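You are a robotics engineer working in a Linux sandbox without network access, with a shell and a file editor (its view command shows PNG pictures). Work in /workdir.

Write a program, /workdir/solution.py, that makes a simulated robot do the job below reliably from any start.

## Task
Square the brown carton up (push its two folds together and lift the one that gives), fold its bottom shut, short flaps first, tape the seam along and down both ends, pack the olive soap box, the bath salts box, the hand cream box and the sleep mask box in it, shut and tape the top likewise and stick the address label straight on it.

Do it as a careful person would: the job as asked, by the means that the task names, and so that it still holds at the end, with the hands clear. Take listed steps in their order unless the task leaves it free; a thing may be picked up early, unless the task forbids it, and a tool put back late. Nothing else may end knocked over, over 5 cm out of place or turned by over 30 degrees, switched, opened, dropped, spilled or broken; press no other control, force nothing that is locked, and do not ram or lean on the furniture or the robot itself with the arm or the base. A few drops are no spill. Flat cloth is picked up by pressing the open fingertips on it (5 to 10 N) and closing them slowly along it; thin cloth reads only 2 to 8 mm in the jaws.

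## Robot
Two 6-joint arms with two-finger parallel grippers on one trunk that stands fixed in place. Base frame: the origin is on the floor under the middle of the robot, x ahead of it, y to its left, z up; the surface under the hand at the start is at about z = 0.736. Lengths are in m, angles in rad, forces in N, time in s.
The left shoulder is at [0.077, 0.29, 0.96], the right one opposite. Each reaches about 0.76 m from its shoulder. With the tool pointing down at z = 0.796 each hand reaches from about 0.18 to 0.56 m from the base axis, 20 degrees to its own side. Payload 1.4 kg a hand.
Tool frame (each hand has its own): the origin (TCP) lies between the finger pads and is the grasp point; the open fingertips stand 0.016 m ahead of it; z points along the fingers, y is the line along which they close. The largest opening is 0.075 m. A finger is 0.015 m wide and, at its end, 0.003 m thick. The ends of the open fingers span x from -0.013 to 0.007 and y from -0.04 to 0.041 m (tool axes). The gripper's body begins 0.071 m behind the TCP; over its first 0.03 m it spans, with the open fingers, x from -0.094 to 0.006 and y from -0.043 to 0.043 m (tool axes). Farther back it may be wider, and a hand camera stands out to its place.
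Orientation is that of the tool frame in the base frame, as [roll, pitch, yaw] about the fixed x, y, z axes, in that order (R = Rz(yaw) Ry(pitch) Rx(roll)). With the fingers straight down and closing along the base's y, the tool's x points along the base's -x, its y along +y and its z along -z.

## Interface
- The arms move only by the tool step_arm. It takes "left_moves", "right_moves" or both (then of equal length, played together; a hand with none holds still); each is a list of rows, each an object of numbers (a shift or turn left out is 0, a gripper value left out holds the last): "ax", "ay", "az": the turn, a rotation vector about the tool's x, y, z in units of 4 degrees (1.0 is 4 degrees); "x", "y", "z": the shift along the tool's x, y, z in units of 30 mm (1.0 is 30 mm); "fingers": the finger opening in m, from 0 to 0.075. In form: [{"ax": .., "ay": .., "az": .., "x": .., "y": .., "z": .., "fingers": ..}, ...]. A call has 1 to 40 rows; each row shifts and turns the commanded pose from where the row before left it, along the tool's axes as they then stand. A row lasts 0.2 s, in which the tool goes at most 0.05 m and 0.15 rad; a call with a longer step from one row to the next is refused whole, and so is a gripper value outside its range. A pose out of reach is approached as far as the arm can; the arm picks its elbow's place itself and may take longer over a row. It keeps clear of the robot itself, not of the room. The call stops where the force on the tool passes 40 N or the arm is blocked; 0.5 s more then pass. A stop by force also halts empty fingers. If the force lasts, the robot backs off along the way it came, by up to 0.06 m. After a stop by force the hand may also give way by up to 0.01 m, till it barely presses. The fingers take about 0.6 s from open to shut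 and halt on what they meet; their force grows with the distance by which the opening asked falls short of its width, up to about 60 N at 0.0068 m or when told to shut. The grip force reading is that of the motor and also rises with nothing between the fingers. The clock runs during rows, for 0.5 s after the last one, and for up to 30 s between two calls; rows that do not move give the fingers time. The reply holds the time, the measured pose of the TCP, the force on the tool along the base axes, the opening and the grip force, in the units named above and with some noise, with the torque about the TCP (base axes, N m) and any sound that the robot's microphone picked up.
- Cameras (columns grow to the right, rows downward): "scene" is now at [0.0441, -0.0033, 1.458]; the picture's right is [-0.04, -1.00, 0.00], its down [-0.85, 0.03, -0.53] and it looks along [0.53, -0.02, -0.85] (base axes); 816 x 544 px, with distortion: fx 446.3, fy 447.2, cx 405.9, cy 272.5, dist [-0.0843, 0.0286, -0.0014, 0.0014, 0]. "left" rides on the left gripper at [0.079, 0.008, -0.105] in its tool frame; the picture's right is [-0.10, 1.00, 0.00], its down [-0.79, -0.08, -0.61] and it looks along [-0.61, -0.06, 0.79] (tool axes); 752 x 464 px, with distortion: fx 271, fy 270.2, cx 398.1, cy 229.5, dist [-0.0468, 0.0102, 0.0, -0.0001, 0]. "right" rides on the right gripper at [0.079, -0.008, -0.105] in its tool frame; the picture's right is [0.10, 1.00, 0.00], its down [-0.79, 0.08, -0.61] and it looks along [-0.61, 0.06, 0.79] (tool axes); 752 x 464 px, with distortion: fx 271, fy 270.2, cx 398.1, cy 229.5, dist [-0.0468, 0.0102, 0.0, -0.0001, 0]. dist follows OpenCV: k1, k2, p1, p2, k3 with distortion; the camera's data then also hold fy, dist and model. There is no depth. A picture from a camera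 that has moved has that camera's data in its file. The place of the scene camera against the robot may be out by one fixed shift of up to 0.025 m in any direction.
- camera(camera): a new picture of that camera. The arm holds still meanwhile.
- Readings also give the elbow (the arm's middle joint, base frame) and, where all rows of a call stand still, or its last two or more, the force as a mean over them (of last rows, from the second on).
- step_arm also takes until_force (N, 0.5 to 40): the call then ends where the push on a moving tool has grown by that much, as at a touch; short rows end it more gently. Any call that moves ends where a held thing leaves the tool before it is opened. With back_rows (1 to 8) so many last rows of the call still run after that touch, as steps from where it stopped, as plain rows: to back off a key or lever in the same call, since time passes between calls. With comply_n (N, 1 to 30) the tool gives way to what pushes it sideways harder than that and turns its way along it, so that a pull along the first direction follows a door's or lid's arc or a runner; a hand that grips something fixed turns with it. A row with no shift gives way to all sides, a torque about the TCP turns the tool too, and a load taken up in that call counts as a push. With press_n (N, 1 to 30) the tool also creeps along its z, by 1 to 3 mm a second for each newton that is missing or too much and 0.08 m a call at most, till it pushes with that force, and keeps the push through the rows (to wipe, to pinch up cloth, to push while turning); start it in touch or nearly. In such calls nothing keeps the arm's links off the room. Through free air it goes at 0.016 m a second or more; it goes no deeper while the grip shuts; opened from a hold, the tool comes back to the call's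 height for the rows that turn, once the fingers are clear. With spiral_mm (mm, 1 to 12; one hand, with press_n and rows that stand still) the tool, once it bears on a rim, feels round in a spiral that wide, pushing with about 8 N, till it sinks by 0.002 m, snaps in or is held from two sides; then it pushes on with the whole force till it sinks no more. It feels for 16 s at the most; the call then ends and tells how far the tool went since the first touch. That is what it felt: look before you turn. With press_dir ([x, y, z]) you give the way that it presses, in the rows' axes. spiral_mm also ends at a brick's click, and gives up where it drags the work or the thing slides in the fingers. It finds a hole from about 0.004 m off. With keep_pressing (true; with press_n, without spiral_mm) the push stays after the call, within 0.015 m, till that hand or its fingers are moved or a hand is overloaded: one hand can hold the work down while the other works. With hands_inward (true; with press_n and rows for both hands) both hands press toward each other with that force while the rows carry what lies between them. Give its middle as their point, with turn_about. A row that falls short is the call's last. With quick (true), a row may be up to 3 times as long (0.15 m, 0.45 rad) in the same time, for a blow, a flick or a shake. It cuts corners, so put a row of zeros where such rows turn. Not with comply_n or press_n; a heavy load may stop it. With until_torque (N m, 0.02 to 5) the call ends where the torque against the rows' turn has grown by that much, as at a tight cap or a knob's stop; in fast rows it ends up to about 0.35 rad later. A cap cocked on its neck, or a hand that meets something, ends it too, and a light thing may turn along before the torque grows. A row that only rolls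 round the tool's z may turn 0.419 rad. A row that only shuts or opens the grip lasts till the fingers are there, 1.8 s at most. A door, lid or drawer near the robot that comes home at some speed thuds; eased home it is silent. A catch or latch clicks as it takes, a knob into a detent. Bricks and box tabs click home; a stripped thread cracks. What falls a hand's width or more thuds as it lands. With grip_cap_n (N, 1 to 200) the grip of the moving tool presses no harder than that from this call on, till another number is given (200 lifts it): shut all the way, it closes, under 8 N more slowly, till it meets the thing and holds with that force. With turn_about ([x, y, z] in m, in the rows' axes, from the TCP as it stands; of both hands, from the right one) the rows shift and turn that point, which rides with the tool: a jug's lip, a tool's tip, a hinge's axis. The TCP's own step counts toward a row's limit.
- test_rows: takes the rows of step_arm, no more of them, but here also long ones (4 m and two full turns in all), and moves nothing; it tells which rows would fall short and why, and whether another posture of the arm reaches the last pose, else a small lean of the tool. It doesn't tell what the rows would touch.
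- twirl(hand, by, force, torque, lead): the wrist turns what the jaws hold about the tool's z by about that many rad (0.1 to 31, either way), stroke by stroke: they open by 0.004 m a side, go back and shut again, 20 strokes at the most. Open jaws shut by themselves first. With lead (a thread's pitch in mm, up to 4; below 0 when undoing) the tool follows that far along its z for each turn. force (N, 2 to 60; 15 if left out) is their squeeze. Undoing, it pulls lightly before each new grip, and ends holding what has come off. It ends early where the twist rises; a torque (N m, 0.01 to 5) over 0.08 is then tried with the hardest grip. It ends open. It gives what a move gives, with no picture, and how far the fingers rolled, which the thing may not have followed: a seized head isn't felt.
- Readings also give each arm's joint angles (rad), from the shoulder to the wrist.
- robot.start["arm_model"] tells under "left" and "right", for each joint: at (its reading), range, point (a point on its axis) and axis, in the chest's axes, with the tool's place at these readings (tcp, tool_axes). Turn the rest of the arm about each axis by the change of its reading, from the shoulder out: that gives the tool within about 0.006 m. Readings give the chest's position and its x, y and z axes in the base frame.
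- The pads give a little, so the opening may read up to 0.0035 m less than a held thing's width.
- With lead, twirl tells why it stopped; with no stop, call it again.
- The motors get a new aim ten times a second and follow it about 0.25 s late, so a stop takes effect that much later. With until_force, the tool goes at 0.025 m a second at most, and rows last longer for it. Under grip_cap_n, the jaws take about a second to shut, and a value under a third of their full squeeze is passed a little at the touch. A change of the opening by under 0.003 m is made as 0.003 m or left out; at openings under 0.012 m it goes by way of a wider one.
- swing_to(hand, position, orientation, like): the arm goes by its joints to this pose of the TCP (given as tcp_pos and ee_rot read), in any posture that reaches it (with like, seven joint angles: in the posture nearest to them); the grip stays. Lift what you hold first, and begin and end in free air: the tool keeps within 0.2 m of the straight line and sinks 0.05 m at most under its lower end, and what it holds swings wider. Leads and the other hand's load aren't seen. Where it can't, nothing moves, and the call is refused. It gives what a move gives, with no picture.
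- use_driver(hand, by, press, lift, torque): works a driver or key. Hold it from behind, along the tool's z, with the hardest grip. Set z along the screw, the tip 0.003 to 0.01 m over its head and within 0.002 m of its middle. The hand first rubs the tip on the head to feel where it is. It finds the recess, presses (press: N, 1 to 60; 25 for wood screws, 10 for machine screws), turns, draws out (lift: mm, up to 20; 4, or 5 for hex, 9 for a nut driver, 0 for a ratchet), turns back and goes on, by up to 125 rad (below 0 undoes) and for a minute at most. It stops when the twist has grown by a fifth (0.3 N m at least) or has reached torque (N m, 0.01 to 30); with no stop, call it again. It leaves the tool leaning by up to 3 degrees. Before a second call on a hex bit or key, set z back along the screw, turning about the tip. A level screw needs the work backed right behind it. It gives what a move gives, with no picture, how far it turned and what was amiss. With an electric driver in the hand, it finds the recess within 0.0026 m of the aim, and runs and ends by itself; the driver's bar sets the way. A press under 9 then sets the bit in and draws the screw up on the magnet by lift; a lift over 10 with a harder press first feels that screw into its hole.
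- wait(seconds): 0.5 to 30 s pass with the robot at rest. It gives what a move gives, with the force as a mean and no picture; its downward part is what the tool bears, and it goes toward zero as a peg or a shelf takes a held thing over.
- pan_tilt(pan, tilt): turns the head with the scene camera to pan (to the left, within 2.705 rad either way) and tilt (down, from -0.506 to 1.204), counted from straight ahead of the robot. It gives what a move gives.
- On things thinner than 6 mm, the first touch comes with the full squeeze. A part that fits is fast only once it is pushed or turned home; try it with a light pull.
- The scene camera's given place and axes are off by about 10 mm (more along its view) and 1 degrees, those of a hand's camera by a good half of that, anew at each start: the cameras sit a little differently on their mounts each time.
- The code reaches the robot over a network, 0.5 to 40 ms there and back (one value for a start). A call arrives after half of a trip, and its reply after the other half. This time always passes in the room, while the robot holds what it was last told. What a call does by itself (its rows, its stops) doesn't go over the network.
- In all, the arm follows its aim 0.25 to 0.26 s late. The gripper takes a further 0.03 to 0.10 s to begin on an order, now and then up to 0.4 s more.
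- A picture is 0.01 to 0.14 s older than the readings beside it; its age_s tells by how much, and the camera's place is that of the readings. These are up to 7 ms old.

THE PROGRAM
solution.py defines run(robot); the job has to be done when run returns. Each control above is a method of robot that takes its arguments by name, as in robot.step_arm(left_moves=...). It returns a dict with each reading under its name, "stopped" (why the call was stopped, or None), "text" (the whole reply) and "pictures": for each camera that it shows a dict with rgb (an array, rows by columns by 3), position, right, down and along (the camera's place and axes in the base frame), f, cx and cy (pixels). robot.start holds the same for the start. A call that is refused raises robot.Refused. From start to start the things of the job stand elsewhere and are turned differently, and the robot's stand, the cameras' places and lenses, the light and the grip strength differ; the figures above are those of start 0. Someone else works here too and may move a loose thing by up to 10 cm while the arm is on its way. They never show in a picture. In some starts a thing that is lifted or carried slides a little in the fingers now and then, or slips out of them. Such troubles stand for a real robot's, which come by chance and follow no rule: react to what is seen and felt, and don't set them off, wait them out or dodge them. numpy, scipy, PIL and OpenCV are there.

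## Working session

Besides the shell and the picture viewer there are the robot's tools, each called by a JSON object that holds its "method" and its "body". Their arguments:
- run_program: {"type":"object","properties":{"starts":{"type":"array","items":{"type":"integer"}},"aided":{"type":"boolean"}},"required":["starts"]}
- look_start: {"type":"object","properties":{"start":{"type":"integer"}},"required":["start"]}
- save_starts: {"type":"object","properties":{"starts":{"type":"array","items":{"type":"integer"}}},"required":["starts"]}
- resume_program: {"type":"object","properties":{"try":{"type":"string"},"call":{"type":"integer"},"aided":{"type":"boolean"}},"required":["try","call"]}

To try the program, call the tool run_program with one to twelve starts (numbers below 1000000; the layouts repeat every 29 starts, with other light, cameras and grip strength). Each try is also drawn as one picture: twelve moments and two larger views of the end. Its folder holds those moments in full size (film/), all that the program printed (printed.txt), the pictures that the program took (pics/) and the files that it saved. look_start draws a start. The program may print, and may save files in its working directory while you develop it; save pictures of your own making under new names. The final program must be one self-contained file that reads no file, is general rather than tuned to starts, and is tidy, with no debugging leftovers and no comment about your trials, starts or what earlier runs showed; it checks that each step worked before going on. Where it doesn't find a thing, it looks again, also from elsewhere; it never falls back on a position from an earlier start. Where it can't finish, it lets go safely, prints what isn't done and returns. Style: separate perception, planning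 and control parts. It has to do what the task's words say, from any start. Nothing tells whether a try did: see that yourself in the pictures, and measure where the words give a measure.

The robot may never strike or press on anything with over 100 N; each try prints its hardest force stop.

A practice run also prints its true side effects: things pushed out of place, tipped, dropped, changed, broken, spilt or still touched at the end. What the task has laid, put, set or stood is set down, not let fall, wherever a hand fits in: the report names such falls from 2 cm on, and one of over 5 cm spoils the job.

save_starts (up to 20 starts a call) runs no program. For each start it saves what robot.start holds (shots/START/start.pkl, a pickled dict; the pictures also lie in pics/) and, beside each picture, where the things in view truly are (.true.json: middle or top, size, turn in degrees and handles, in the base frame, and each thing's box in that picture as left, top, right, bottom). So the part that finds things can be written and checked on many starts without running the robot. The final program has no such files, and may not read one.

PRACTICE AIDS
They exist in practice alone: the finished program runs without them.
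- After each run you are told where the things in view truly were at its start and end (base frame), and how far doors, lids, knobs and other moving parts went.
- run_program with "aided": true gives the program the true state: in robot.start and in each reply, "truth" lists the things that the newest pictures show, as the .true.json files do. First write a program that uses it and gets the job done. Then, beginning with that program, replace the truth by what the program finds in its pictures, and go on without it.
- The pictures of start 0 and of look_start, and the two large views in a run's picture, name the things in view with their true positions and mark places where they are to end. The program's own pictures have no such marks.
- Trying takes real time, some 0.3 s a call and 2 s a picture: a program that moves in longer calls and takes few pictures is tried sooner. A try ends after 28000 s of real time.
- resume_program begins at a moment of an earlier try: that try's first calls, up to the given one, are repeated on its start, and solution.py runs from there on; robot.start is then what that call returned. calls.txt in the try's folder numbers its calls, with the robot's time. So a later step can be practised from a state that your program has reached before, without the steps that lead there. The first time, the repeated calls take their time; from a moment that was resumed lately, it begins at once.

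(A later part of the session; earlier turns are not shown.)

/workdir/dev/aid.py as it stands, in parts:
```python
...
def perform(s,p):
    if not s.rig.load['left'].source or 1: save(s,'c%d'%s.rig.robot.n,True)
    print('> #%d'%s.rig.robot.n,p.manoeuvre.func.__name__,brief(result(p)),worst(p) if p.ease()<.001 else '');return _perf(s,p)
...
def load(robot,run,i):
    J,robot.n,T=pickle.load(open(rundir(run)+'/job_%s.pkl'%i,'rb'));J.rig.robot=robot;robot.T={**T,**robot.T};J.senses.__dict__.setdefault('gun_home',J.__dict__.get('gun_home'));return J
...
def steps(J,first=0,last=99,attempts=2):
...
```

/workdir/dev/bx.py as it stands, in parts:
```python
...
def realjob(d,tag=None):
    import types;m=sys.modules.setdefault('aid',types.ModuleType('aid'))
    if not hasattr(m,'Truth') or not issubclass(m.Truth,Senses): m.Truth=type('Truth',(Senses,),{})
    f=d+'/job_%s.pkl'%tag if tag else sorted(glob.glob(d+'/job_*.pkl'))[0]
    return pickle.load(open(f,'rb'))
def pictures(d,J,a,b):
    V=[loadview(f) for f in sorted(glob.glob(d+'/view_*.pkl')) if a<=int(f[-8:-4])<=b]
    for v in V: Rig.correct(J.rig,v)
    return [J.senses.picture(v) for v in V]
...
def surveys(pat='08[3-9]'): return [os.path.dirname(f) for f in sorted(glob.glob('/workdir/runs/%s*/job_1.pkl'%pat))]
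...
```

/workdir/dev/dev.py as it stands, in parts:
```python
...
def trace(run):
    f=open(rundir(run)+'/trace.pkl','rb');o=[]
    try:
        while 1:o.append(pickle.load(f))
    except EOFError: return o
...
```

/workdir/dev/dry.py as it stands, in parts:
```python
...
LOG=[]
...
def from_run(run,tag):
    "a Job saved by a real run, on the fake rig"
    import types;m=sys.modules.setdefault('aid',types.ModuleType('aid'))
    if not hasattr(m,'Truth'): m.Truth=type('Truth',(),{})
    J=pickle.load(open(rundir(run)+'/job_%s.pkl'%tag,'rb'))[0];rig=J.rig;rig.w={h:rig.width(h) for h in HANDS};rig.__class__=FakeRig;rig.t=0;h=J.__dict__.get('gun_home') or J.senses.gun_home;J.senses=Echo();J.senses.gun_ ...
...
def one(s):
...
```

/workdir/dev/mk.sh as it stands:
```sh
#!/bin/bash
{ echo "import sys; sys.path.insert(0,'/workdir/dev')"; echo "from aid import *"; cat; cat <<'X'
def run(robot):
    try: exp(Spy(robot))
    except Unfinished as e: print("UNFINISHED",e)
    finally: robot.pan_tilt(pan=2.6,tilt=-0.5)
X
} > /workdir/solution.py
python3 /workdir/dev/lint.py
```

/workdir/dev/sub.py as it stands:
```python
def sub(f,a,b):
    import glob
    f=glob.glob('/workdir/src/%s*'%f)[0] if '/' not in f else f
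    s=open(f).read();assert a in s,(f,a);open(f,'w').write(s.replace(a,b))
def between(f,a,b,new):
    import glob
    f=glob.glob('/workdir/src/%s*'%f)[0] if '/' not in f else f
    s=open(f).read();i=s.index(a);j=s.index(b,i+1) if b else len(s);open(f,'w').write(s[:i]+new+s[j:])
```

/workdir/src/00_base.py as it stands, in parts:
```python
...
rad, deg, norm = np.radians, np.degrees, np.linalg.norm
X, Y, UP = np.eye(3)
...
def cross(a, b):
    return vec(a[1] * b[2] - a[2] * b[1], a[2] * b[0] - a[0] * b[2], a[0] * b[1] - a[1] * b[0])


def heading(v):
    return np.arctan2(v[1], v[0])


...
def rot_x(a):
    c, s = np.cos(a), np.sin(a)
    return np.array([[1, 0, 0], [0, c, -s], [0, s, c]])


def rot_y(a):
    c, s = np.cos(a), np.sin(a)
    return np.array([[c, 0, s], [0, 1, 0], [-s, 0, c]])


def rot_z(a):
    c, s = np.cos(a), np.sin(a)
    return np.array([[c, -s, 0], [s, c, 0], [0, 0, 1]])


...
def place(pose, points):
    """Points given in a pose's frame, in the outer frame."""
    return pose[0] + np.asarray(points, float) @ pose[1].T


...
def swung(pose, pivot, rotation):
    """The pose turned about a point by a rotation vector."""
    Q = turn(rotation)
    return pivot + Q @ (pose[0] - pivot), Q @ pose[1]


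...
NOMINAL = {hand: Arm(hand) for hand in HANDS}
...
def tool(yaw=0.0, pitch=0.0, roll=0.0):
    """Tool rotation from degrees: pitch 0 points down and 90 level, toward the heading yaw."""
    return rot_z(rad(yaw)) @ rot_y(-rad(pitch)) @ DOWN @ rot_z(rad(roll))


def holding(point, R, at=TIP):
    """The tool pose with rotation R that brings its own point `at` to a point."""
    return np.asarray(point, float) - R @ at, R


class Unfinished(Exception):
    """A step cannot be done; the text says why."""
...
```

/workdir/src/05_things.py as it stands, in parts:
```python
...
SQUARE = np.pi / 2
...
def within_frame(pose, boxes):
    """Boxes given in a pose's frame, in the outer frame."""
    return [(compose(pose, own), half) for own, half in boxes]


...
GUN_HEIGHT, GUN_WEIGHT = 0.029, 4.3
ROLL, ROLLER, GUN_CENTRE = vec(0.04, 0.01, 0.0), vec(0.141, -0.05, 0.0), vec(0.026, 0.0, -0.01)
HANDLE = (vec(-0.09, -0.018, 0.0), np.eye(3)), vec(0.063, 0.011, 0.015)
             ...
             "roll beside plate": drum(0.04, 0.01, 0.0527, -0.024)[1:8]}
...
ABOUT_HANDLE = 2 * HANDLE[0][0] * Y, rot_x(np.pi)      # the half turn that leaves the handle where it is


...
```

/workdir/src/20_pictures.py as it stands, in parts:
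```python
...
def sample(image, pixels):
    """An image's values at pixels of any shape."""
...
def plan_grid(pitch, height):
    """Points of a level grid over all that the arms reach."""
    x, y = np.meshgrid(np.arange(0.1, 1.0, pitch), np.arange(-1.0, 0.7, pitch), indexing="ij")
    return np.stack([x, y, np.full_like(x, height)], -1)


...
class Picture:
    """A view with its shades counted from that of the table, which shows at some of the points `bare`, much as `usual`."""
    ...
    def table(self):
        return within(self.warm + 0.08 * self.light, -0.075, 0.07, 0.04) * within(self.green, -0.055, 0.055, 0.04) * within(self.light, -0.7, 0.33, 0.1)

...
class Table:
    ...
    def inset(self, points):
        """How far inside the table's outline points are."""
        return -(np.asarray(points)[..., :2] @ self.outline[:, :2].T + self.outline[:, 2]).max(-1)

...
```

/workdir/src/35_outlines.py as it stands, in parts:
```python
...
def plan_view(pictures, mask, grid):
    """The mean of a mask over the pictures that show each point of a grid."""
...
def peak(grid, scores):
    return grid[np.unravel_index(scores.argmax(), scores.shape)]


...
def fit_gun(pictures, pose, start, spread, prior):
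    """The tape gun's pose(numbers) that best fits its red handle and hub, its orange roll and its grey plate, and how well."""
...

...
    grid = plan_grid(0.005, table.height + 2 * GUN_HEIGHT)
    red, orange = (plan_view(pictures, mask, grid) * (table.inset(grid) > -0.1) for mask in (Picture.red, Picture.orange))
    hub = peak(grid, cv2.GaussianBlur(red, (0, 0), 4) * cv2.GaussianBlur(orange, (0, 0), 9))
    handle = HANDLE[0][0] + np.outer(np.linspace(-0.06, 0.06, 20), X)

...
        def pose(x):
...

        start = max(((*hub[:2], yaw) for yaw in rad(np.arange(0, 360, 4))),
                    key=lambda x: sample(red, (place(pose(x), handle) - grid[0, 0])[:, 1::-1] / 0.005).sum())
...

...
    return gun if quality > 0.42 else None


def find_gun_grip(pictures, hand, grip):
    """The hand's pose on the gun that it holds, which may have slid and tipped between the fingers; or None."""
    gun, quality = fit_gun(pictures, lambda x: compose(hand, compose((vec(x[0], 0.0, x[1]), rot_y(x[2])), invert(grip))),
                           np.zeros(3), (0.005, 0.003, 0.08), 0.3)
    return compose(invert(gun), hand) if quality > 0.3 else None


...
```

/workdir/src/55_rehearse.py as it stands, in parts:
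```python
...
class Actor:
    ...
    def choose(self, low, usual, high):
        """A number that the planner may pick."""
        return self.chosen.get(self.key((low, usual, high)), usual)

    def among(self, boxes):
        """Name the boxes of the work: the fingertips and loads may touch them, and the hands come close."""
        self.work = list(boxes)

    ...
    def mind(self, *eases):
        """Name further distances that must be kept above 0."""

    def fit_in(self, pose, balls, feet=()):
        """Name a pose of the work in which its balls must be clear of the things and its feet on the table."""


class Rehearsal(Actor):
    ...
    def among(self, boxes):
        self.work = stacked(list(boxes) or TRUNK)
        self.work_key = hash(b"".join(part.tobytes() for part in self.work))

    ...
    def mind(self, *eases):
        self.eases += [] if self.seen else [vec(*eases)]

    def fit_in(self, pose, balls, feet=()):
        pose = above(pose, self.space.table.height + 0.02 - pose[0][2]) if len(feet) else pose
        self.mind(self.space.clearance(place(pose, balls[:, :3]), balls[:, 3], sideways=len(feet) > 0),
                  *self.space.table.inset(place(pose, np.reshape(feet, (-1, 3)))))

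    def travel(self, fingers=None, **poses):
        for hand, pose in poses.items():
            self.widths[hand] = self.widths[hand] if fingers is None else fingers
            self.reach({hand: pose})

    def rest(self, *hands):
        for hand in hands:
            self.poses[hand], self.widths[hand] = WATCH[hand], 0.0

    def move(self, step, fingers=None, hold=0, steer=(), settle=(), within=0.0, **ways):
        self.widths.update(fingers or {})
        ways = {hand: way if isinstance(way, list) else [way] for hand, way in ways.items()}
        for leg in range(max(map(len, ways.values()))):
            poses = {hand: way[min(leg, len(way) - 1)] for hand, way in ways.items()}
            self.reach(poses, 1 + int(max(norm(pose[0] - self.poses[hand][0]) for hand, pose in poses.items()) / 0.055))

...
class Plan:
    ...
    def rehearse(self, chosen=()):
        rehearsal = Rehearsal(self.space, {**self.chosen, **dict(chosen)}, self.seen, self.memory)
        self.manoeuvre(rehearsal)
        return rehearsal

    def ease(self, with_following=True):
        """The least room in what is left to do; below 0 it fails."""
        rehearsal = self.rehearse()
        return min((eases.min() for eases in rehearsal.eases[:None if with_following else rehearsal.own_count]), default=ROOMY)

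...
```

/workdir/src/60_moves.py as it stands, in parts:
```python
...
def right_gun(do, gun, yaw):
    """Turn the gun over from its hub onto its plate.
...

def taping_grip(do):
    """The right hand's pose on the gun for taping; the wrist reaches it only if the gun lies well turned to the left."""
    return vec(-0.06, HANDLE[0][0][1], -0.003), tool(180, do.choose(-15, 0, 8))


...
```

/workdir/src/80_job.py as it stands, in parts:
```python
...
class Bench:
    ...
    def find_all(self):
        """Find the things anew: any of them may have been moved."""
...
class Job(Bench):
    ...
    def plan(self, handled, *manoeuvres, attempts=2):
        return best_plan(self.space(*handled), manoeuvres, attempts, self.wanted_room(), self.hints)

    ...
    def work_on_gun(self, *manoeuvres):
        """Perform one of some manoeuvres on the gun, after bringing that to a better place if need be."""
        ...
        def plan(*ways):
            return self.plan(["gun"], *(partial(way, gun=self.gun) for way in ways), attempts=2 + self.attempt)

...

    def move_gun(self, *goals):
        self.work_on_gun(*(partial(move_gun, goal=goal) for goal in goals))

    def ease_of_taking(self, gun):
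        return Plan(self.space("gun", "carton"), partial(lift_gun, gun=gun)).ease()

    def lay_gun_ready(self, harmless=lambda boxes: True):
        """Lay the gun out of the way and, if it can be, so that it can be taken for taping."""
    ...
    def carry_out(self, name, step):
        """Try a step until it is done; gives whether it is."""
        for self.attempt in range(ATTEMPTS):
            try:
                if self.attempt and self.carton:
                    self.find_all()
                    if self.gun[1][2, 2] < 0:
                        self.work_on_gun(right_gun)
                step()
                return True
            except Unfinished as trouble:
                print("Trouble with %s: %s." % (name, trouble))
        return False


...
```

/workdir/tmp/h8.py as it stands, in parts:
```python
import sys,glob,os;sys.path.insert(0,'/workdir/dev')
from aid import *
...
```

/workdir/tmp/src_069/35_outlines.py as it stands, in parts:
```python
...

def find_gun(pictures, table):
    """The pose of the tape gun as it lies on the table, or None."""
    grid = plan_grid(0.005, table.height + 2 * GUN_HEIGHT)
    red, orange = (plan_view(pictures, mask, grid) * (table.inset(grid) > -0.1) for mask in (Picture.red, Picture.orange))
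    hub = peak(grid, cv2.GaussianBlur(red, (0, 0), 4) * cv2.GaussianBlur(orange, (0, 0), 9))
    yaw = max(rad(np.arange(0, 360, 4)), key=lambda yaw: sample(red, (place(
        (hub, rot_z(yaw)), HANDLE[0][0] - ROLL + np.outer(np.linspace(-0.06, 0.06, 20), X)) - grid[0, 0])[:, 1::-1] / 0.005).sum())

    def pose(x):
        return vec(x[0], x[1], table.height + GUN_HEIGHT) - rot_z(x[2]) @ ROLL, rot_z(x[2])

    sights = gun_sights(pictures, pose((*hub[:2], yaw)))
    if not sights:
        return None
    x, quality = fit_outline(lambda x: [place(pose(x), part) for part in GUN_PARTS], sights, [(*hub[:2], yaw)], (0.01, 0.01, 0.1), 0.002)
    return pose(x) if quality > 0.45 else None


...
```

```bash
cd /workdir && cat > tmp/e.py <<'E'
import sys;sys.path.insert(0,'/workdir/dev')
from sub import *
sub('05','''ABOUT_HANDLE =''','''GUN_RESTS = ((np.eye(3), GUN_HEIGHT), (rot_x(np.pi), GUN_HEIGHT),      # how it may rest, with the height of its roll: on a side or an edge
             (rot_y(-0.36) @ rot_x(-SQUARE), 0.053), (rot_y(-0.11) @ rot_x(SQUARE), 0.061))
ABOUT_HANDLE =''')
between('35','def find_gun(','def find_gun_grip','''def find_gun(pictures, table, rests=GUN_RESTS):
    """The pose of the tape gun as it rests on the table; or None."""
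    grid = plan_grid(0.005, table.height + 2 * GUN_HEIGHT)
    red, orange = (plan_view(pictures, mask, grid) * (table.inset(grid) > -0.1) for mask in (Picture.red, Picture.orange))
    hub = peak(grid, cv2.GaussianBlur(red, (0, 0), 4) * cv2.GaussianBlur(orange, (0, 0), 9))
    handle = HANDLE[0][0] + np.outer(np.linspace(-0.06, 0.06, 20), X)

    def fit(R, height, hub_shown):
        def pose(x):
            return holding(vec(x[0], x[1], height + R[2] @ hub_shown), rot_z(x[2]) @ R, ROLL + hub_shown)

        start = max(((*hub[:2], yaw) for yaw in rad(np.arange(0, 360, 4))),
                    key=lambda x: sample(red, (place(pose(x), handle) - grid[0, 0])[:, 1::-1] / 0.005).sum())
        gun, quality = fit_gun(pictures, pose, start, (0.01, 0.01, 0.1), 0.002)
        return gun, quality - 0.1 * on_edge(gun)

    shown = {1: [0 * Y], -1: [0.027 * Y], 0: [0.024 * UP, -0.05 * X]}
    gun, quality = max((fit(R, height, part) for R, height in rests for part in shown[round(R[2, 2])]), key=lambda one: one[1])
    return gun if quality > 0.42 else None


''')
s=open('/workdir/src/05_things.py').read()
open('/workdir/src/05_things.py','w').write(s+'''

def on_edge(gun):
    return abs(gun[1][2, 2]) < 0.5
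''')
E
python3 tmp/e.py; sed -n 1,200p dev/bx.py | head -60; grep -n "def load" -A14 dev/aid.py; grep -n "def steps" -A25 dev/aid.py
```

```text
"test set for the goods finder: surveys and box senses of runs"
from dry import *
import warnings;warnings.simplefilter('ignore')
def realjob(d,tag=None):
    import types;m=sys.modules.setdefault('aid',types.ModuleType('aid'))
    if not hasattr(m,'Truth') or not issubclass(m.Truth,Senses): m.Truth=type('Truth',(Senses,),{})
    f=d+'/job_%s.pkl'%tag if tag else sorted(glob.glob(d+'/job_*.pkl'))[0]
    return pickle.load(open(f,'rb'))
def pictures(d,J,a,b):
    V=[loadview(f) for f in sorted(glob.glob(d+'/view_*.pkl')) if a<=int(f[-8:-4])<=b]
    for v in V: Rig.correct(J.rig,v)
    return [J.senses.picture(v) for v in V]
def truebox(J,t):
    p=compose(J.senses.G,tpose(t));return p,np.array(t['size'])/2
def surveys(pat='08[3-9]'): return [os.path.dirname(f) for f in sorted(glob.glob('/workdir/runs/%s*/job_1.pkl'%pat))]
def senses(pat='0[78]*',kind='box'):
    return [f for f in sorted(glob.glob('/workdir/runs/%s/sense_*.pkl'%pat)) if pickle.load(open(f,'rb'))['sense']==kind and glob.glob(os.path.dirname(f)+'/job_*.pkl') and glob.glob(os.path.dirname(f)+'/view_*.pkl')]
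82:def load(robot,run,i):
83-    J,robot.n,T=pickle.load(open(rundir(run)+'/job_%s.pkl'%i,'rb'));J.rig.robot=robot;robot.T={**T,**robot.T};J.senses.__dict__.setdefault('gun_home',J.__dict__.get('gun_home'));return J
84-def quiet():
85-    "everything goes to log.txt; only troubles are printed"
86-    import builtins;P=builtins.print
87-    def pr(*a,**k):
88-        if 'file' in k: return P(*a,**k)
89-        t=' '.join(map(str,a))
90-        with open('log.txt','a') as f: P(t,file=f)
91-        if t.startswith(('Trouble','UNFIN','The label')): P(t[:130])
92-    builtins.print=pr
93-def steps(J,first=0,last=99,attempts=2):
94-    sol.ATTEMPTS=attempts
95-    for i,(n,f) in list(enumerate(J.steps()))[first:last+1]:
96-        if not J.carry_out(n,f):
93:def steps(J,first=0,last=99,attempts=2):
94-    sol.ATTEMPTS=attempts
95-    for i,(n,f) in list(enumerate(J.steps()))[first:last+1]:
96-        if not J.carry_out(n,f):
97-            for c in CAMERAS: J.rig.look(c)
98-            save(J,'end');break
99-        if i==0 and J.rig.robot.T:
100-            from data import gauge
101-            J.senses.G=gauge(flat_of(J.carton),J.rig.robot.T)
102-        save(J,i+1)
103-    return J
104-def fresh(robot): rig=Rig(robot);return Job(rig,Truth(rig))
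105-def quick(robot):
106-    "a Job as after the survey, from the stored world of this start (0..28)"
107-    from data import gauge,raw
108-    s=int(os.getcwd().split('start')[-1]);r0,f,B,g,l,tb,bases=world(s);rig=Rig(robot);rig.arm,rig.mount=r0.arm,r0.mount
109-    for h in HANDS: rig.anchor(h)
110-    rig.turn_head(-0.2,1.0)
111-    J=Job(rig,Truth(rig));J.table,J.carton,J.goods,J.gun,J.label=tb,lying(f,rad(2)),B,g,l;J.senses.table=tb;J.senses.G=gauge(f,raw(s)[3]);J.senses.usual=bases if isinstance(bases,dict) else {}
112-    J.rest();return J
```

```bash
cd /workdir && cat > tmp/g5.py <<'E'
import sys;sys.path.insert(0,'/workdir/dev')
from bx import *
import re
M=sys.modules[find_gun.__module__];Q=[];F=M.fit_gun
def fg(*a): r=F(*a);Q.append(r);return r
M.fit_gun=fg
def test(d,a,b,loud):
    J=realjob(d,1);P=pictures(d,J,a,b);Q.clear();t=time.process_time();g=find_gun(P,J.table);q=[x[1] for x in Q]
    if loud or max(q[2:])>max(q[:2])-0.03 or max(q[:2])<0.6: print(d[-13:],a,b,np.round(q,2),g and (np.round(g[0],3),int(deg(heading(g[1][:,0]))),round(g[1][2,2]),round(g[1][2,1],1)),'%.1fs'%(time.process_time()-t),flush=True)
    return max(q[2:])-max(q[:2])
d='/workdir/runs/120_start1014'
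for a,b in ((261,263),(261,272),(261,261),(263,263)): test(d,a,b,1)
def one(d):
    ns=[int(m) for m in re.findall(r'#(\d+) find gun',open(d+'/trace.txt').read())]
    return [test(d,n-3,n,0) for n in ns[:3]]
D=[d for d in surveys('1[012]*') if os.path.exists(d+'/trace.txt') and glob.glob(d+'/view_02*.pkl') and '1014' not in d]
R=sum([one(d) for d in D[::int(sys.argv[1])]],[]);print(len(R),np.round(np.percentile(R,[0,50,90,100]),2))
E
time python3 tmp/g5.py 1
```

```text
Traceback (most recent call last):
  File "/workdir/tmp/g5.py", line 12, in <module>
    for a,b in ((261,263),(261,272),(261,261),(263,263)): test(d,a,b,1)
                                                          ~~~~^^^^^^^^^
  File "/workdir/tmp/g5.py", line 8, in test
    J=realjob(d,1);P=pictures(d,J,a,b);Q.clear();t=time.process_time();g=find_gun(P,J.table);q=[x[1] for x in Q]
                     ~~~~~~~~^^^^^^^^^
  File "/workdir/dev/bx.py", line 11, in pictures
    for v in V: Rig.correct(J.rig,v)
                            ^^^^^
AttributeError: 'tuple' object has no attribute 'rig'

real	0m0.484s
user	0m0.326s
sys	0m0.076s
```

```bash
cd /workdir && sed -i 's/J=realjob(d,1);/J=realjob(d,1)[0];/' tmp/g5.py && time python3 tmp/g5.py 1
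```

```text
120_start1014 261 263 [-0.66 -0.61 -0.65 -0.59 -0.73 -0.57] None 1.3s
120_start1014 261 272 [-0.49 -0.3  -0.55 -0.62 -0.64 -0.61] None 1.7s
120_start1014 261 261 [-0.5  -0.22 -0.46 -0.47 -0.47 -0.48] None 0.5s
120_start1014 263 263 [ 0.    0.   -0.01  0.    0.    0.  ] None 0.5s
/101_start101 139 142 [-0.54 -0.48 -0.51 -0.56 -0.52 -0.53] None 1.2s
/101_start101 692 695 [-0.35 -0.36 -0.49 -0.31 -0.25 -0.28] None 1.1s
/101_start102 205 208 [-0.47 -0.57 -0.45 -0.44 -0.42 -0.43] None 1.2s
/101_start102 415 418 [-0.48 -0.3  -0.48 -0.44 -0.5  -0.43] None 1.3s
/101_start102 706 709 [-0.69 -0.56 -0.75 -0.66 -0.63 -0.64] None 1.6s
/101_start103 140 143 [-0.5  -0.22 -0.47 -0.48 -0.45 -0.46] None 1.2s
/101_start103 696 699 [-0.55 -0.33 -0.62 -0.39 -0.6  -0.35] None 1.2s
/101_start104 81 84 [-0.51 -0.36 -0.45 -0.43 -0.38 -0.42] None 1.6s
/101_start104 137 140 [0.24 0.24 0.21 0.25 0.33 0.27] None 1.2s
/101_start104 766 769 [-0.79 -0.23 -0.78 -0.8  -0.75 -0.79] None 1.2s
/101_start105 185 188 [-0.48 -0.51 -0.45 -0.48 -0.45 -0.47] None 0.9s
/101_start105 367 370 [-0.41 -0.42 -0.43 -0.51 -0.37 -0.53] None 0.9s
/101_start105 603 606 [-0.53 -0.22 -0.48 -0.5  -0.44 -0.5 ] None 0.9s
/101_start106 138 141 [-0.65 -0.45 -0.59 -0.72 -0.58 -0.56] None 0.8s
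/101_start106 362 365 [-0.59 -0.36 -0.48 -0.56 -0.4  -0.62] None 0.9s
/101_start106 688 691 [-0.47 -0.45 -0.65 -0.66 -0.45 -0.65] None 0.8s
/101_start107 161 164 [-0.5  -0.38 -0.47 -0.48 -0.45 -0.46] None 0.8s
/101_start107 352 355 [-0.57 -0.27 -0.66 -0.65 -0.44 -0.66] None 0.9s
/101_start107 759 762 [-0.46 -0.27 -0.43 -0.47 -0.4  -0.56] None 0.9s
/101_start108 136 139 [-0.51 -0.21 -0.47 -0.49 -0.45 -0.48] None 1.2s
/101_start108 683 686 [-0.75 -0.44 -0.76 -0.8  -0.69 -0.78] None 1.2s
/101_start109 68 71 [-0.5  -0.15 -0.46 -0.27 -0.46 -0.26] None 1.0s
/101_start109 379 382 [-0.4  -0.44 -0.6  -0.13 -0.4  -0.17] None 1.2s
/101_start109 716 719 [-0.81 -0.43 -0.8  -0.83 -0.6  -0.82] None 1.1s
/101_start110 67 70 [-0.5  -0.11 -0.46 -0.49 -0.46 -0.49] None 0.9s
/101_start110 687 690 [-0.55 -0.38 -0.69 -0.77 -0.54 -0.72] None 1.0s
/101_start111 134 137 [-0.56 -0.44 -0.53 -0.57 -0.51 -0.54] None 0.8s
/101_start111 326 329 [-0.45 -0.49 -0.44 -0.42 -0.39 -0.45] None 1.1s
/101_start111 360 363 [-0.49 -0.39 -0.44 -0.48 -0.4  -0.47] None 1.4s
/101_start112 67 70 [-0.43 -0.06 -0.34 -0.19 -0.33 -0.22] None 0.9s
/101_start112 439 442 [-0.32 -0.11 -0.29 -0.43 -0.37 -0.37] None 0.9s
/101_start112 747 750 [-0.23 -0.33 -0.14 -0.13 -0.63 -0.11] None 1.2s
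/105_start114 167 170 [-0.48 -0.21 -0.39 -0.26 -0.35 -0.25] None 1.1s
/105_start114 721 724 [-0.58 -0.38 -0.54 -0.68 -0.5  -0.56] None 1.2s
/105_start115 68 71 [-0.52  0.16 -0.48 -0.52 -0.47 -0.48] None 1.1s
/105_start115 726 729 [-0.7  -0.39 -0.66 -0.67 -0.62 -0.65] None 1.2s
/105_start118 138 141 [-0.48 -0.53 -0.47 -0.47 -0.44 -0.45] None 1.2s
/105_start118 252 255 [-0.61 -0.24 -0.6  -0.63 -0.53 -0.61] None 1.6s
/105_start118 882 885 [-0.76 -0.52 -0.73 -0.77 -0.71 -0.77] None 1.2s
/105_start119 191 194 [-0.48 -0.38 -0.47 -0.47 -0.46 -0.46] None 1.1s
/105_start119 281 284 [-0.54 -0.33 -0.5  -0.48 -0.49 -0.48] None 1.4s
/105_start119 348 351 [-0.62 -0.31 -0.59 -0.52 -0.51 -0.53] None 1.7s
/105_start121 131 134 [-0.47 -0.52 -0.45 -0.44 -0.43 -0.43] None 1.1s
/105_start121 367 370 [-0.59 -0.46 -0.55 -0.53 -0.32 -0.53] None 1.4s
/105_start121 499 502 [-0.29 -0.55 -0.29 -0.26 -0.45 -0.24] None 1.4s
/105_start124 64 67 [-0.64 -0.19 -0.56 -0.56 -0.56 -0.57] None 1.1s
/105_start124 720 723 [-0.47 -0.44 -0.3  -0.27 -0.2  -0.23] None 1.2s
/105_start144 68 71 [-0.53  0.12 -0.49 -0.48 -0.46 -0.46] None 1.2s
/105_start144 762 765 [-0.72 -0.35 -0.7  -0.71 -0.67 -0.69] None 1.2s
/105_start148 120 123 [-0.54 -0.31 -0.49 -0.49 -0.39 -0.45] None 1.4s
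/105_start148 202 205 [-0.56 -0.29 -0.51 -0.56 -0.53 -0.54] None 1.0s
/105_start148 750 753 [-0.48 -0.05 -0.42 -0.5  -0.42 -0.43] None 1.1s
/105_start150 136 139 [-0.48 -0.31 -0.47 -0.49 -0.44 -0.49] None 1.2s
/105_start150 397 400 [-0.56  0.02 -0.48 -0.47 -0.42 -0.46] None 1.4s
/105_start150 756 759 [-0.73 -0.42 -0.75 -0.81 -0.66 -0.8 ] None 1.3s
/105_start179 138 141 [-0.47 -0.21 -0.46 -0.44 -0.43 -0.43] None 1.2s
/105_start179 370 373 [-0.53  0.07 -0.49 -0.44 -0.27 -0.44] None 1.5s
/105_start179 412 415 [-0.49  0.01 -0.47 -0.43 -0.43 -0.42] None 1.6s
/108_start126 184 187 [-0.48 -0.05 -0.47 -0.46 -0.44 -0.44] None 1.3s
/108_start126 465 468 [-0.63 -0.08 -0.6  -0.63 -0.56 -0.61] None 1.7s
/108_start126 859 862 [-0.82 -0.52 -0.79 -0.84 -0.8  -0.82] None 1.3s
/108_start129 165 168 [-0.5  -0.35 -0.47 -0.47 -0.46 -0.47] None 0.9s
/108_start129 725 728 [-0.87 -0.41 -0.79 -0.82 -0.62 -0.85] None 0.9s
/108_start133 194 197 [-0.36 -0.09 -0.32 -0.32 -0.24 -0.24] None 1.3s
/108_start133 796 799 [-0.73 -0.19 -0.79 -0.81 -0.72 -0.77] None 1.3s
/108_start137 135 138 [-0.5  -0.47 -0.47 -0.48 -0.44 -0.47] None 1.3s
/108_start137 659 662 [-0.74 -0.53 -0.7  -0.75 -0.68 -0.74] None 1.2s
/108_start143 184 187 [-0.55 -0.4  -0.53 -0.5  -0.44 -0.5 ] None 1.2s
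/108_start143 721 724 [-0.59 -0.48 -0.56 -0.58 -0.52 -0.57] None 1.3s
/108_start147 134 137 [-0.47 -0.45 -0.45 -0.45 -0.43 -0.43] None 1.3s
/108_start147 469 472 [-0.61 -0.1  -0.61 -0.61 -0.57 -0.61] None 1.7s
/108_start147 710 713 [-0.62 -0.39 -0.61 -0.63 -0.58 -0.62] None 1.8s
/108_start173 68 71 [-0.44  0.15 -0.45 -0.45 -0.43 -0.43] None 1.0s
/108_start173 779 782 [-0.68 -0.43 -0.67 -0.64 -0.63 -0.63] None 1.3s
/108_start177 183 186 [-0.57 -0.28 -0.52 -0.72 -0.56 -0.54] None 1.0s
/108_start177 731 734 [-0.48 -0.04 -0.43 -0.54 -0.42 -0.45] None 1.1s
/108_start208 139 142 [-0.47 -0.36 -0.45 -0.44 -0.45 -0.43] None 1.1s
/108_start208 425 428 [-0.54 -0.28 -0.49 -0.48 -0.42 -0.48] None 1.6s
/108_start208 693 696 [-0.63 -0.21 -0.52 -0.52 -0.41 -0.6 ] None 1.6s
/110_start125 147 150 [-0.68 -0.14 -0.51 -0.58 -0.55 -0.57] None 1.2s
/110_start125 460 463 [-0.58  0.09 -0.4  -0.5  -0.39 -0.48] None 1.3s
/110_start125 519 522 [-0.55  0.11 -0.44 -0.51 -0.4  -0.49] None 1.3s
/110_start127 137 140 [-0.49 -0.51 -0.45 -0.45 -0.45 -0.45] None 0.9s
/110_start127 718 721 [-0.55 -0.43 -0.5  -0.61 -0.46 -0.59] None 1.2s
/110_start128 170 173 [-0.44 -0.59 -0.43 -0.41 -0.46 -0.4 ] None 1.5s
/110_start128 582 585 [-0.49 -0.43 -0.4  -0.49 -0.18 -0.47] None 1.5s
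/110_start128 624 627 [-0.47 -0.44 -0.39 -0.48 -0.26 -0.45] None 1.5s
/110_start130 138 141 [-0.47 -0.27 -0.45 -0.46 -0.46 -0.45] None 1.1s
/110_start130 680 683 [-0.48 -0.19 -0.44 -0.66 -0.44 -0.46] None 0.9s
/110_start131 205 208 [-0.48 -0.45 -0.46 -0.45 -0.43 -0.44] None 1.2s
/110_start131 784 787 [-0.66 -0.47 -0.5  -0.5  -0.63 -0.71] None 1.2s
/110_start132 135 138 [-0.49 -0.55 -0.45 -0.46 -0.45 -0.46] None 0.9s
/110_start132 708 711 [-0.46 -0.42 -0.56 -0.26 -0.41 -0.28] None 1.2s
/110_start145 135 138 [-0.56 -0.41 -0.55 -0.6  -0.48 -0.55] None 1.2s
/110_start145 359 362 [-0.7  -0.39 -0.68 -0.59 -0.56 -0.74] None 1.7s
/110_start145 405 408 [-0.7  -0.25 -0.7  -0.53 -0.55 -0.57] None 1.7s
/110_start146 68 71 [-0.54 -0.31 -0.52 -0.54 -0.48 -0.55] None 0.8s
/110_start146 723 726 [-0.52 -0.38 -0.52 -0.82 -0.55 -0.6 ] None 0.8s
/110_start149 183 186 [-0.51 -0.2  -0.48 -0.53 -0.45 -0.51] None 1.2s
/110_start149 362 365 [-0.64 -0.17 -0.64 -0.66 -0.62 -0.64] None 1.7s
/110_start149 760 763 [-0.72 -0.55 -0.74 -0.79 -0.65 -0.76] None 1.2s
/110_start151 165 168 [-0.5  -0.33 -0.46 -0.47 -0.46 -0.47] None 0.9s
/110_start151 716 719 [-0.68 -0.35 -0.66 -0.53 -0.54 -0.77] None 1.2s
/110_start152 162 165 [-0.53 -0.15 -0.5  -0.54 -0.48 -0.52] None 0.9s
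/110_start152 706 709 [-0.57 -0.16 -0.61 -0.59 -0.53 -0.58] None 0.9s
/110_start182 67 70 [-0.66 -0.24 -0.62 -0.54 -0.58 -0.57] None 1.2s
/110_start182 680 683 [-0.35 -0.31 -0.26 -0.3  -0.21 -0.27] None 1.2s
119_start1005 129 132 [-0.54 -0.41 -0.53 -0.56 -0.51 -0.55] None 0.9s
119_start1005 367 370 [-0.67 -0.31 -0.67 -0.6  -0.49 -0.51] None 0.9s
119_start1005 668 671 [-0.49 -0.45 -0.48 -0.49 -0.43 -0.6 ] None 0.9s
119_start1008 66 69 [-0.49 -0.58 -0.45 -0.45 -0.45 -0.45] None 0.9s
119_start1008 713 716 [-0.88 -0.44 -0.86 -0.82 -0.7  -0.81] None 1.0s
119_start1009 68 71 [-0.5  -0.14 -0.48 -0.5  -0.46 -0.5 ] None 0.9s
119_start1009 273 276 [-0.49 -0.12 -0.41 -0.47 -0.45 -0.46] None 1.0s
119_start1009 437 440 [-0.25 -0.14 -0.23 -0.24 -0.2  -0.19] None 0.9s
119_start1011 164 167 [-0.59 -0.53 -0.59 -0.43 -0.45 -0.58] None 1.2s
119_start1011 689 692 [-0.24 -0.24 -0.16 -0.19 -0.62 -0.18] None 1.2s
119_start1012 137 140 [-0.51 -0.35 -0.46 -0.49 -0.47 -0.5 ] None 1.0s
119_start1012 346 349 [-0.54 -0.3  -0.51 -0.64 -0.43 -0.63] None 1.0s
119_start1012 693 696 [-0.68 -0.43 -0.65 -0.86 -0.53 -0.76] None 1.2s
119_start1017 139 142 [-0.47 -0.39 -0.45 -0.45 -0.42 -0.43] None 1.2s
119_start1017 418 421 [-0.61 -0.28 -0.59 -0.62 -0.56 -0.6 ] None 1.7s
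119_start1017 826 829 [-0.78 -0.46 -0.74 -0.79 -0.7  -0.79] None 1.2s
119_start1034 66 69 [-0.56 -0.37 -0.54 -0.58 -0.52 -0.57] None 0.9s
119_start1034 688 691 [-0.48 -0.32 -0.46 -0.33 -0.44 -0.27] None 1.0s
119_start1089 137 140 [-0.48 -0.44 -0.45 -0.46 -0.46 -0.45] None 1.1s
119_start1089 322 325 [-0.58 -0.21 -0.53 -0.51 -0.52 -0.5 ] None 1.5s
119_start1089 770 773 [-0.35 -0.36 -0.55 -0.24 -0.14 -0.2 ] None 1.3s
120_start1006 157 160 [-0.48 -0.39 -0.46 -0.46 -0.46 -0.44] None 1.1s
120_start1006 693 696 [-0.46 -0.41 -0.48 -0.38 -0.43 -0.32] None 1.0s
120_start1010 141 144 [-0.53 -0.24 -0.49 -0.53 -0.49 -0.53] None 0.9s
120_start1010 742 745 [-0.73 -0.25 -0.78 -0.83 -0.56 -0.82] None 0.9s
120_start1013 164 167 [-0.49 -0.44 -0.48 -0.39 -0.44 -0.42] None 1.3s
120_start1013 248 251 [-0.5  -0.4  -0.65 -0.46 -0.46 -0.44] None 1.7s
120_start1013 280 283 [-0.48 -0.39 -0.47 -0.47 -0.45 -0.45] None 1.2s
120_start1016 68 71 [-0.57 -0.21 -0.53 -0.51 -0.51 -0.66] None 1.1s
120_start1016 248 251 [-0.56 -0.15 -0.53 -0.58 -0.48 -0.6 ] None 1.7s
120_start1016 730 733 [-0.61 -0.39 -0.58 -0.71 -0.68 -0.75] None 1.2s
120_start1019 182 185 [-0.51 -0.53 -0.47 -0.49 -0.46 -0.48] None 1.2s
120_start1019 759 762 [-0.72 -0.53 -0.57 -0.79 -0.67 -0.77] None 1.2s
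120_start1020 139 142 [-0.48 -0.44 -0.46 -0.45 -0.44 -0.44] None 1.2s
120_start1020 399 402 [-0.63 -0.39 -0.59 -0.62 -0.56 -0.6 ] None 1.7s
120_start1020 593 596 [-0.52 -0.06 -0.5  -0.49 -0.48 -0.47] None 1.6s
120_start1021 165 168 [-0.5  -0.38 -0.45 -0.48 -0.46 -0.49] None 0.9s
120_start1021 500 503 [-0.56 -0.4  -0.48 -0.54 -0.42 -0.54] None 0.9s
120_start1021 695 698 [-0.53 -0.43 -0.44 -0.53 -0.47 -0.52] None 1.0s
120_start1022 168 171 [-0.49 -0.15 -0.45 -0.48 -0.46 -0.5 ] None 1.1s
120_start1022 505 508 [-0.53  0.06 -0.51 -0.46 -0.51 -0.46] None 1.4s
120_start1022 737 740 [-0.6  -0.12 -0.56 -0.58 -0.59 -0.56] None 1.0s
120_start1047 214 217 [-0.5  -0.19 -0.49 -0.5  -0.46 -0.52] None 1.2s
120_start1047 406 409 [-0.63 -0.17 -0.53 -0.57 -0.51 -0.63] None 1.6s
120_start1047 850 853 [-0.52 -0.06 -0.48 -0.48 -0.43 -0.48] None 1.2s
120_start1062 163 166 [-0.52 -0.16 -0.5  -0.47 -0.44 -0.47] None 1.2s
120_start1062 452 455 [-0.66 -0.43 -0.64 -0.62 -0.6  -0.6 ] None 1.7s
120_start1062 671 674 [-0.6  -0.35 -0.56 -0.57 -0.56 -0.56] None 1.8s
155 [-0.62 -0.14  0.06  0.26]
real	3m16.446s
user	3m13.711s
sys	0m1.350s
```

```bash
cd /workdir && sed -i 's/vec(x\[0\], x\[1\], height + R\[2\] @ hub_shown)/vec(x[0], x[1], table.height + height + R[2] @ hub_shown)/' src/35_outlines.py && time python3 tmp/g5.py 1 > tmp/g5.txt; head -14 tmp/g5.txt | sed 's/array//'; tail -1 tmp/g5.txt; wc -l tmp/g5.txt
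```

```text
120_start1014 261 263 [ 0.25 -0.18  0.64  0.67  0.5   0.49] (([ 0.65 , -0.497,  0.791]), 112, 0, np.float64(-0.9)) 1.3s
120_start1014 261 272 [ 0.29 -0.14  0.7   0.69  0.58  0.58] (([ 0.65 , -0.497,  0.791]), 112, 0, np.float64(-0.9)) 1.9s
120_start1014 261 261 [ 0.18 -0.13  0.64  0.64  0.55  0.55] (([ 0.653, -0.498,  0.791]), 113, 0, np.float64(-0.9)) 0.5s
120_start1014 263 263 [0.6  0.17 0.84 0.84 0.63 0.64] (([ 0.649, -0.499,  0.791]), 113, 0, np.float64(-0.9)) 0.5s
/101_start107 161 164 [ 0.55 -0.15  0.41  0.42  0.38  0.39] (([ 0.466, -0.54 ,  0.765]), 40, 1, np.float64(0.0)) 1.4s
/101_start108 136 139 [ 0.6  -0.14  0.42  0.43  0.4   0.42] (([ 0.443, -0.526,  0.76 ]), 37, 1, np.float64(0.0)) 1.4s
/101_start111 134 137 [ 0.56 -0.19  0.36  0.37  0.35  0.34] (([ 0.461, -0.508,  0.767]), 33, 1, np.float64(0.0)) 1.4s
/105_start119 191 194 [0.56 0.06 0.44 0.45 0.39 0.41] (([ 0.455, -0.577,  0.765]), 42, 1, np.float64(0.0)) 1.3s
/108_start129 165 168 [ 0.54 -0.12  0.41  0.41  0.43  0.37] (([ 0.396, -0.544,  0.761]), 27, 1, np.float64(0.0)) 1.2s
/108_start137 135 138 [ 0.56 -0.2   0.4   0.4   0.38  0.39] (([ 0.439, -0.523,  0.761]), 37, 1, np.float64(0.0)) 1.3s
/108_start143 184 187 [0.6  0.07 0.45 0.46 0.43 0.44] (([ 0.456, -0.585,  0.762]), 39, 1, np.float64(0.0)) 1.3s
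/108_start208 139 142 [0.59 0.09 0.44 0.44 0.41 0.42] (([ 0.432, -0.585,  0.764]), 33, 1, np.float64(0.0)) 1.3s
/110_start125 147 150 [ 0.59 -0.09  0.44  0.45  0.41  0.41] (([ 0.45 , -0.636,  0.777]), 19, 1, np.float64(0.0)) 1.3s
/110_start125 460 463 [ 0.56 -0.11  0.44  0.44  0.38  0.39] (([ 0.453, -0.635,  0.777]), 17, 1, np.float64(0.0)) 1.3s
155 [-0.32 -0.18 -0.14 -0.11]
20 tmp/g5.txt
real	4m7.542s
user	4m2.043s
sys	0m1.870s
```

```bash
cd /workdir && cat > tmp/e.py <<'E'
import sys;sys.path.insert(0,'/workdir/dev')
from sub import *
sub('35','def find_gun(pictures, table, rests=GUN_RESTS):','def find_gun(pictures, table):')
sub('35','''    shown = {1: [0 * Y], -1: [0.027 * Y], 0: [0.024 * UP, -0.05 * X]}
    gun, quality = max((fit(R, height, part) for R, height in rests for''','''    shown = {1: [0 * Y], -1: [0.027 * Y], 0: [0.024 * UP, -0.05 * X]}    # where red meets orange: plate down, plate up, on edge
    gun, quality = max((fit(R, height, part) for R, height in GUN_RESTS for''')
sub('60','''def taping_grip(do):''','''def tip_gun(do, gun, side):
    """Tip the gun, which stands on its edge, toward its hub (side 1) or its plate (-1)."""
    roll, across = place(gun, ROLL), side * gun[1][:, 2]
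    R = tool(do.choose(-110, -15, 80), do.choose(0, 25, 65), do.choose(-90, 0, 90))
    way = [holding(roll + reach * across + height * UP, R)
           for reach, height in ((-0.05, 0.1), (-0.05, 0.034), (-0.02, 0.034), (0.01, 0.042), (0.045, 0.042), (0.045, 0.1))]
    goal = swung(gun, roll + GUN_HEIGHT * across - 0.053 * UP, SQUARE * cross(UP, across))
    do.fit_in(goal, GUN_BALLS, GUN_FEET)
    do.mind(0.1 * (0.65 - norm((goal[0] - NOMINAL["right"].shoulder)[:2])))
    do.among(within_frame(gun, GUN_BOXES))
    do.travel(0.0, right=way[0])
    do.see("gun", gun)
    do.move(0.012, settle=["right"], right=way[1])
    do.among([])
    do.move(0.005, right=way[2:])
    return goal


def taping_grip(do):''')
sub('80','''                    if self.gun[1][2, 2] < 0:
                        self.work_on_gun(right_gun)
''','''                    self.right_gun()
''')
sub('80','''    def move_gun(self, *goals):''','''    def right_gun(self):
        """Lay the gun on its plate again, if it has fallen otherwise."""
        if on_edge(self.gun):
            self.find_gun(self.perform(self.plan(["gun"], *(partial(tip_gun, gun=self.gun, side=side) for side in (-1, 1)))))
        if on_edge(self.gun):
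            raise Unfinished("the tape gun stands on its edge")
        if self.gun[1][2, 2] < 0:
            self.work_on_gun(right_gun)

    def move_gun(self, *goals):''')
E
python3 tmp/e.py; grep -n "shoulder" src/00_base.py | head -5; grep -n "class Truth" -A32 dev/aid.py | cut -c1-200; bash dev/mk.sh <<'E'
def exp(robot):
    J=load(robot,'120_start1014','end');J.attempt=1;J.find_all();J.right_gun();steps(J,2,2,3)
E
```

```text
203:    """The links of one arm, with its shoulder shifted from the nominal place."""
207:        self.shoulder = vec(0.06, 0.3 * self.side, 0.96) + shift
213:        p2 = self.shoulder + 0.02 * R1[:, 0]
220:        points = np.array([self.shoulder, p2, p3, p4, p5, p5])
230:        w = pose[0] - pose[1] @ WRIST_TO_TCP - self.shoulder
4:class Truth(Senses):
5-    "logs the senses against the truth; saves the pictures for offline work"
6-    USE=set();G=None
7-    def true_carton(s,e):
8-        for g in (e,e.inverted()):
9-            c=true_carton(s.now,g);c=c.at(compose(s.G,c.pose));c=c if g is e else c.inverted()
10-            if c.pose[1][:,2]@e.pose[1][:,2]>-.3: break
11-        return c
12-    def true(s,n,e,*a):
13-        if n in('carton','hanging'): return s.true_carton(e)
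14-        if n=='gun': p=compose(s.G,tpose(s.now['red tape gun']));return vec(*p[0][:2],e[0][2]),p[1]
15-        if n=='label': p=compose(s.G,tpose(s.now['address label']));y0=heading(e[1][:,0]);return p[0],rot_z(y0+wrap(heading(p[1][:,1])-y0,np.pi))
16-        if n=='box':
17-            t=s.now[a[0]];p=compose(s.G,tpose(t));y=heading(p[1][:,int(t['size'][1]>t['size'][0])]);y0=heading(e[1][:,0]);return p[0],rot_z(y0+wrap(y-y0,np.pi))
18-        if n=='gun_grip':
19-            g=s.now['red tape gun'];P=compose(s.rig.pose('right'),invert(e));c=local(P,place(s.G,g['centre']));d=c-local(P,place(s.G,g['handles'][0]))
20-            return compose(invert((c,rot_y(-np.arctan2(d[2],d[0])))),e)
21-def diff(a,e):
22-    if isinstance(a,Carton): return '%s th%.0f up%s lo%s'%(diff(a.pose,e.pose),deg(a.angle),*np.round(deg(a.flaps)).astype(int))
23-    return 'd%s r%s'%(np.round(local(e,a[0])*1000).astype(int),np.round(deg(turn_of(e[1].T@a[1]))).astype(int))
24-def sq(t): return ' '.join(t.split()).replace('[ ','[')
25-def logged(s,n,e,a,real,tag=''):
26-    r=s.rig.robot;n0=r.n;s.now={};got=full=None;look=Rig.look;AG.clear()
27-    def lk(rig,name='scene'): v=look(rig,name);s.now.update(v.truth);return v
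28-    Rig.look=lk
29-    try: full=real();got=full[0] if tag and n=='box' else full
30-    except Unfinished as x:
31-        if n not in s.USE or tag: raise
32-        print('   sense',n,'failed:',x)
33-    finally:
34-        Rig.look=look
35-        try: t=s.true(n,got or e,*a) if s.now and s.G else None
36-        except (KeyError,AttributeError) as x: t=None
```

```bash
cd /workdir && cat > tmp/g6.py <<'E'
import sys;sys.path.insert(0,'/workdir/dev')
from bx import *
d='/workdir/runs/120_start1014'
R=realjob(d,1)[0];g=find_gun(pictures(d,R,261,263),R.table)
J=from_run('120_start1014','end');J.rest();J.gun=g
for side in (-1,1):
    p=J.plan(['gun'],partial(tip_gun,gun=g,side=side));r=p.rehearse();print(side,round(p.ease(),4),[round(e.min(),3) for e in r.eases],np.round(list(p.chosen.values())[-3:]))
J.attempt=1;J.right_gun();print(DONE,LOG,xy(J.gun))
if J.ease_of_taking(J.gun)<TIGHT/2: J.lay_gun_ready()
print(DONE,LOG,xy(J.gun))
E
time python3 tmp/g6.py 2>&1 | sed 's/np.float64//g' | tail
```

```text
-1 -0.0314 [(-0.031), (-0.003), (0.052), (0.02), (0.053), (0.051), (0.047), (0.035)] [  8.  42. -58.]
1 0.0084 [(0.071), (0.008), (0.012), (0.012), (0.047), (0.051), (0.054), (0.056)] [-9. 42. 21.]
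['tip_gun', 'draw_gun', 'shift_gun', 'right_gun'] [] (0.46 -0.51 44)
['tip_gun', 'draw_gun', 'shift_gun', 'right_gun'] [] (0.46 -0.51 44)
real	0m17.832s
user	0m17.229s
sys	0m0.274s
```

{"method": "resume_program", "body": {"try": "120_start1014", "call": 340, "aided": true}}

```text
start 1014: the program ran to its end; ended at 777 s after 43 calls; force stops 0; side effects: none; picture: runs/122_start1014/film.png
truly, at the start (base frame, m): brown carton middle [0.471, -0.213, 0.744], turned -80.0 degrees; olive soap box middle [0.5, 0.076, 0.758], turned 79.0 degrees; brown carton inside top [0.427, -0.22, 0.826], turned -80.0 degrees; bath salts box middle [0.37, -0.016, 0.763], turned -117.0 degrees; hand cream box middle [0.474, -0.027, 0.758], turned 146.0 degrees; sleep mask box middle [0.72, 0.098, 0.756], turned 148.0 degrees; address label middle [0.595, -0.009, 0.818], turned -97.0 degrees; brown carton left bottom flap middle [0.379, -0.198, 0.751], turned to 0.0 degrees (shut 90.0, open 0.0); brown carton front bottom flap middle [0.381, -0.228, 0.744], turned to 0.0 degrees (shut 90.0, open 0.0); brown carton left wall middle [0.466, -0.183, 0.751], turned to 2.0 degrees (shut 90.0, open 0.0); brown carton back bottom flap middle [0.407, -0.386, 0.754], turned to 0.0 degrees (shut 90.0, open 0.0); brown carton back wall middle [0.497, -0.37, 0.754], turned to 178.0 degrees (shut 90.0, open 0.0); brown carton left top flap middle [0.552, -0.168, 0.751], turned to 0.0 degrees (shut 90.0, open 0.0); brown carton front top flap middle [0.561, -0.198, 0.744], turned to 0.0 degrees (shut 90.0, open 0.0); twine spool middle [0.508, 0.288, 0.789], turned -95.0 degrees; brown carton back top flap middle [0.588, -0.355, 0.754], turned to 0.0 degrees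 (shut 90.0, open 0.0)
truly, at the end (base frame, m): brown carton middle [0.358, -0.219, 0.874], turned -56.0 degrees; olive soap box middle [0.5, 0.076, 0.758], turned 79.0 degrees; address label middle [0.595, -0.009, 0.818], turned -97.0 degrees; brown carton front bottom flap middle [0.381, -0.203, 0.955], turned to 41.6 degrees (shut 90.0, open 0.0); brown carton right bottom flap middle [0.469, -0.233, 0.922], turned to 88.6 degrees (shut 90.0, open 0.0); brown carton right wall middle [0.491, -0.268, 0.874], turned to 87.7 degrees (shut 90.0, open 0.0); red tape gun middle [0.587, -0.511, 0.792], turned 152.0 degrees; brown carton right top flap middle [0.49, -0.267, 0.787], turned to 0.6 degrees (shut 90.0, open 0.0); brown carton front top flap middle [0.358, -0.219, 0.783], turned to 0.0 degrees (shut 90.0, open 0.0); brown carton back bottom flap middle [0.475, -0.147, 0.955], turned to 42.0 degrees (shut 90.0, open 0.0); note pad middle [0.414, -0.778, 0.748], turned -103.0 degrees; brown carton left bottom flap middle [0.386, -0.117, 0.922], turned to 88.6 degrees (shut 90.0, open 0.0); brown carton back wall middle [0.497, -0.132, 0.874], turned to 92.3 degrees (shut 90.0, open 0.0)
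truly, parts that move: brown carton left bottom flap turns from 90 (shut) to 0 (open) degrees: 0 at the start, -41.5 to 132.9 on the way, 88.6 at the end; brown carton front bottom flap turns from 90 (shut) to 0 (open) degrees: 0 at the start, -3.3 to 74.3 on the way, 41.6 at the end; brown carton left wall turns from 90 (shut) to 0 (open) degrees: 2 at the start, 2 to 133.5 on the way, 87.7 at the end; brown carton back bottom flap turns from 90 (shut) to 0 (open) degrees: 0 at the start, -1.8 to 80.8 on the way, 42 at the end; brown carton back wall turns from 90 (shut) to 0 (open) degrees: 178 at the start, 46.5 to 178 on the way, 92.3 at the end; brown carton left top flap turns from 90 (shut) to 0 (open) degrees: 0 at the start, -0.5 to 1.3 on the way, -0.5 at the end; brown carton front top flap turns from 90 (shut) to 0 (open) degrees: 0 at the start, -0.7 to 1.9 on the way, 0 at the end; brown carton back top flap turns from 90 (shut) to 0 (open) degrees: 0 at the start, -0.5 to 0.9 on the way, 0.2 at the end
#346 find gun d[262 0 19] r[-52 -79 56] ERR d[1 1 0] r[-89 -17 -16]
> #361 tip_gun (0.58 -0.53 134) 
#364 gun d[-4 -1 -2] r[0 1 0] ERR d[-3 -2 0] r[-89 -16 -16]
#382 find gun d[7 14 0] r[178 -27 0] FAILED
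UNFINISHED the tape gun is not to be seen
```

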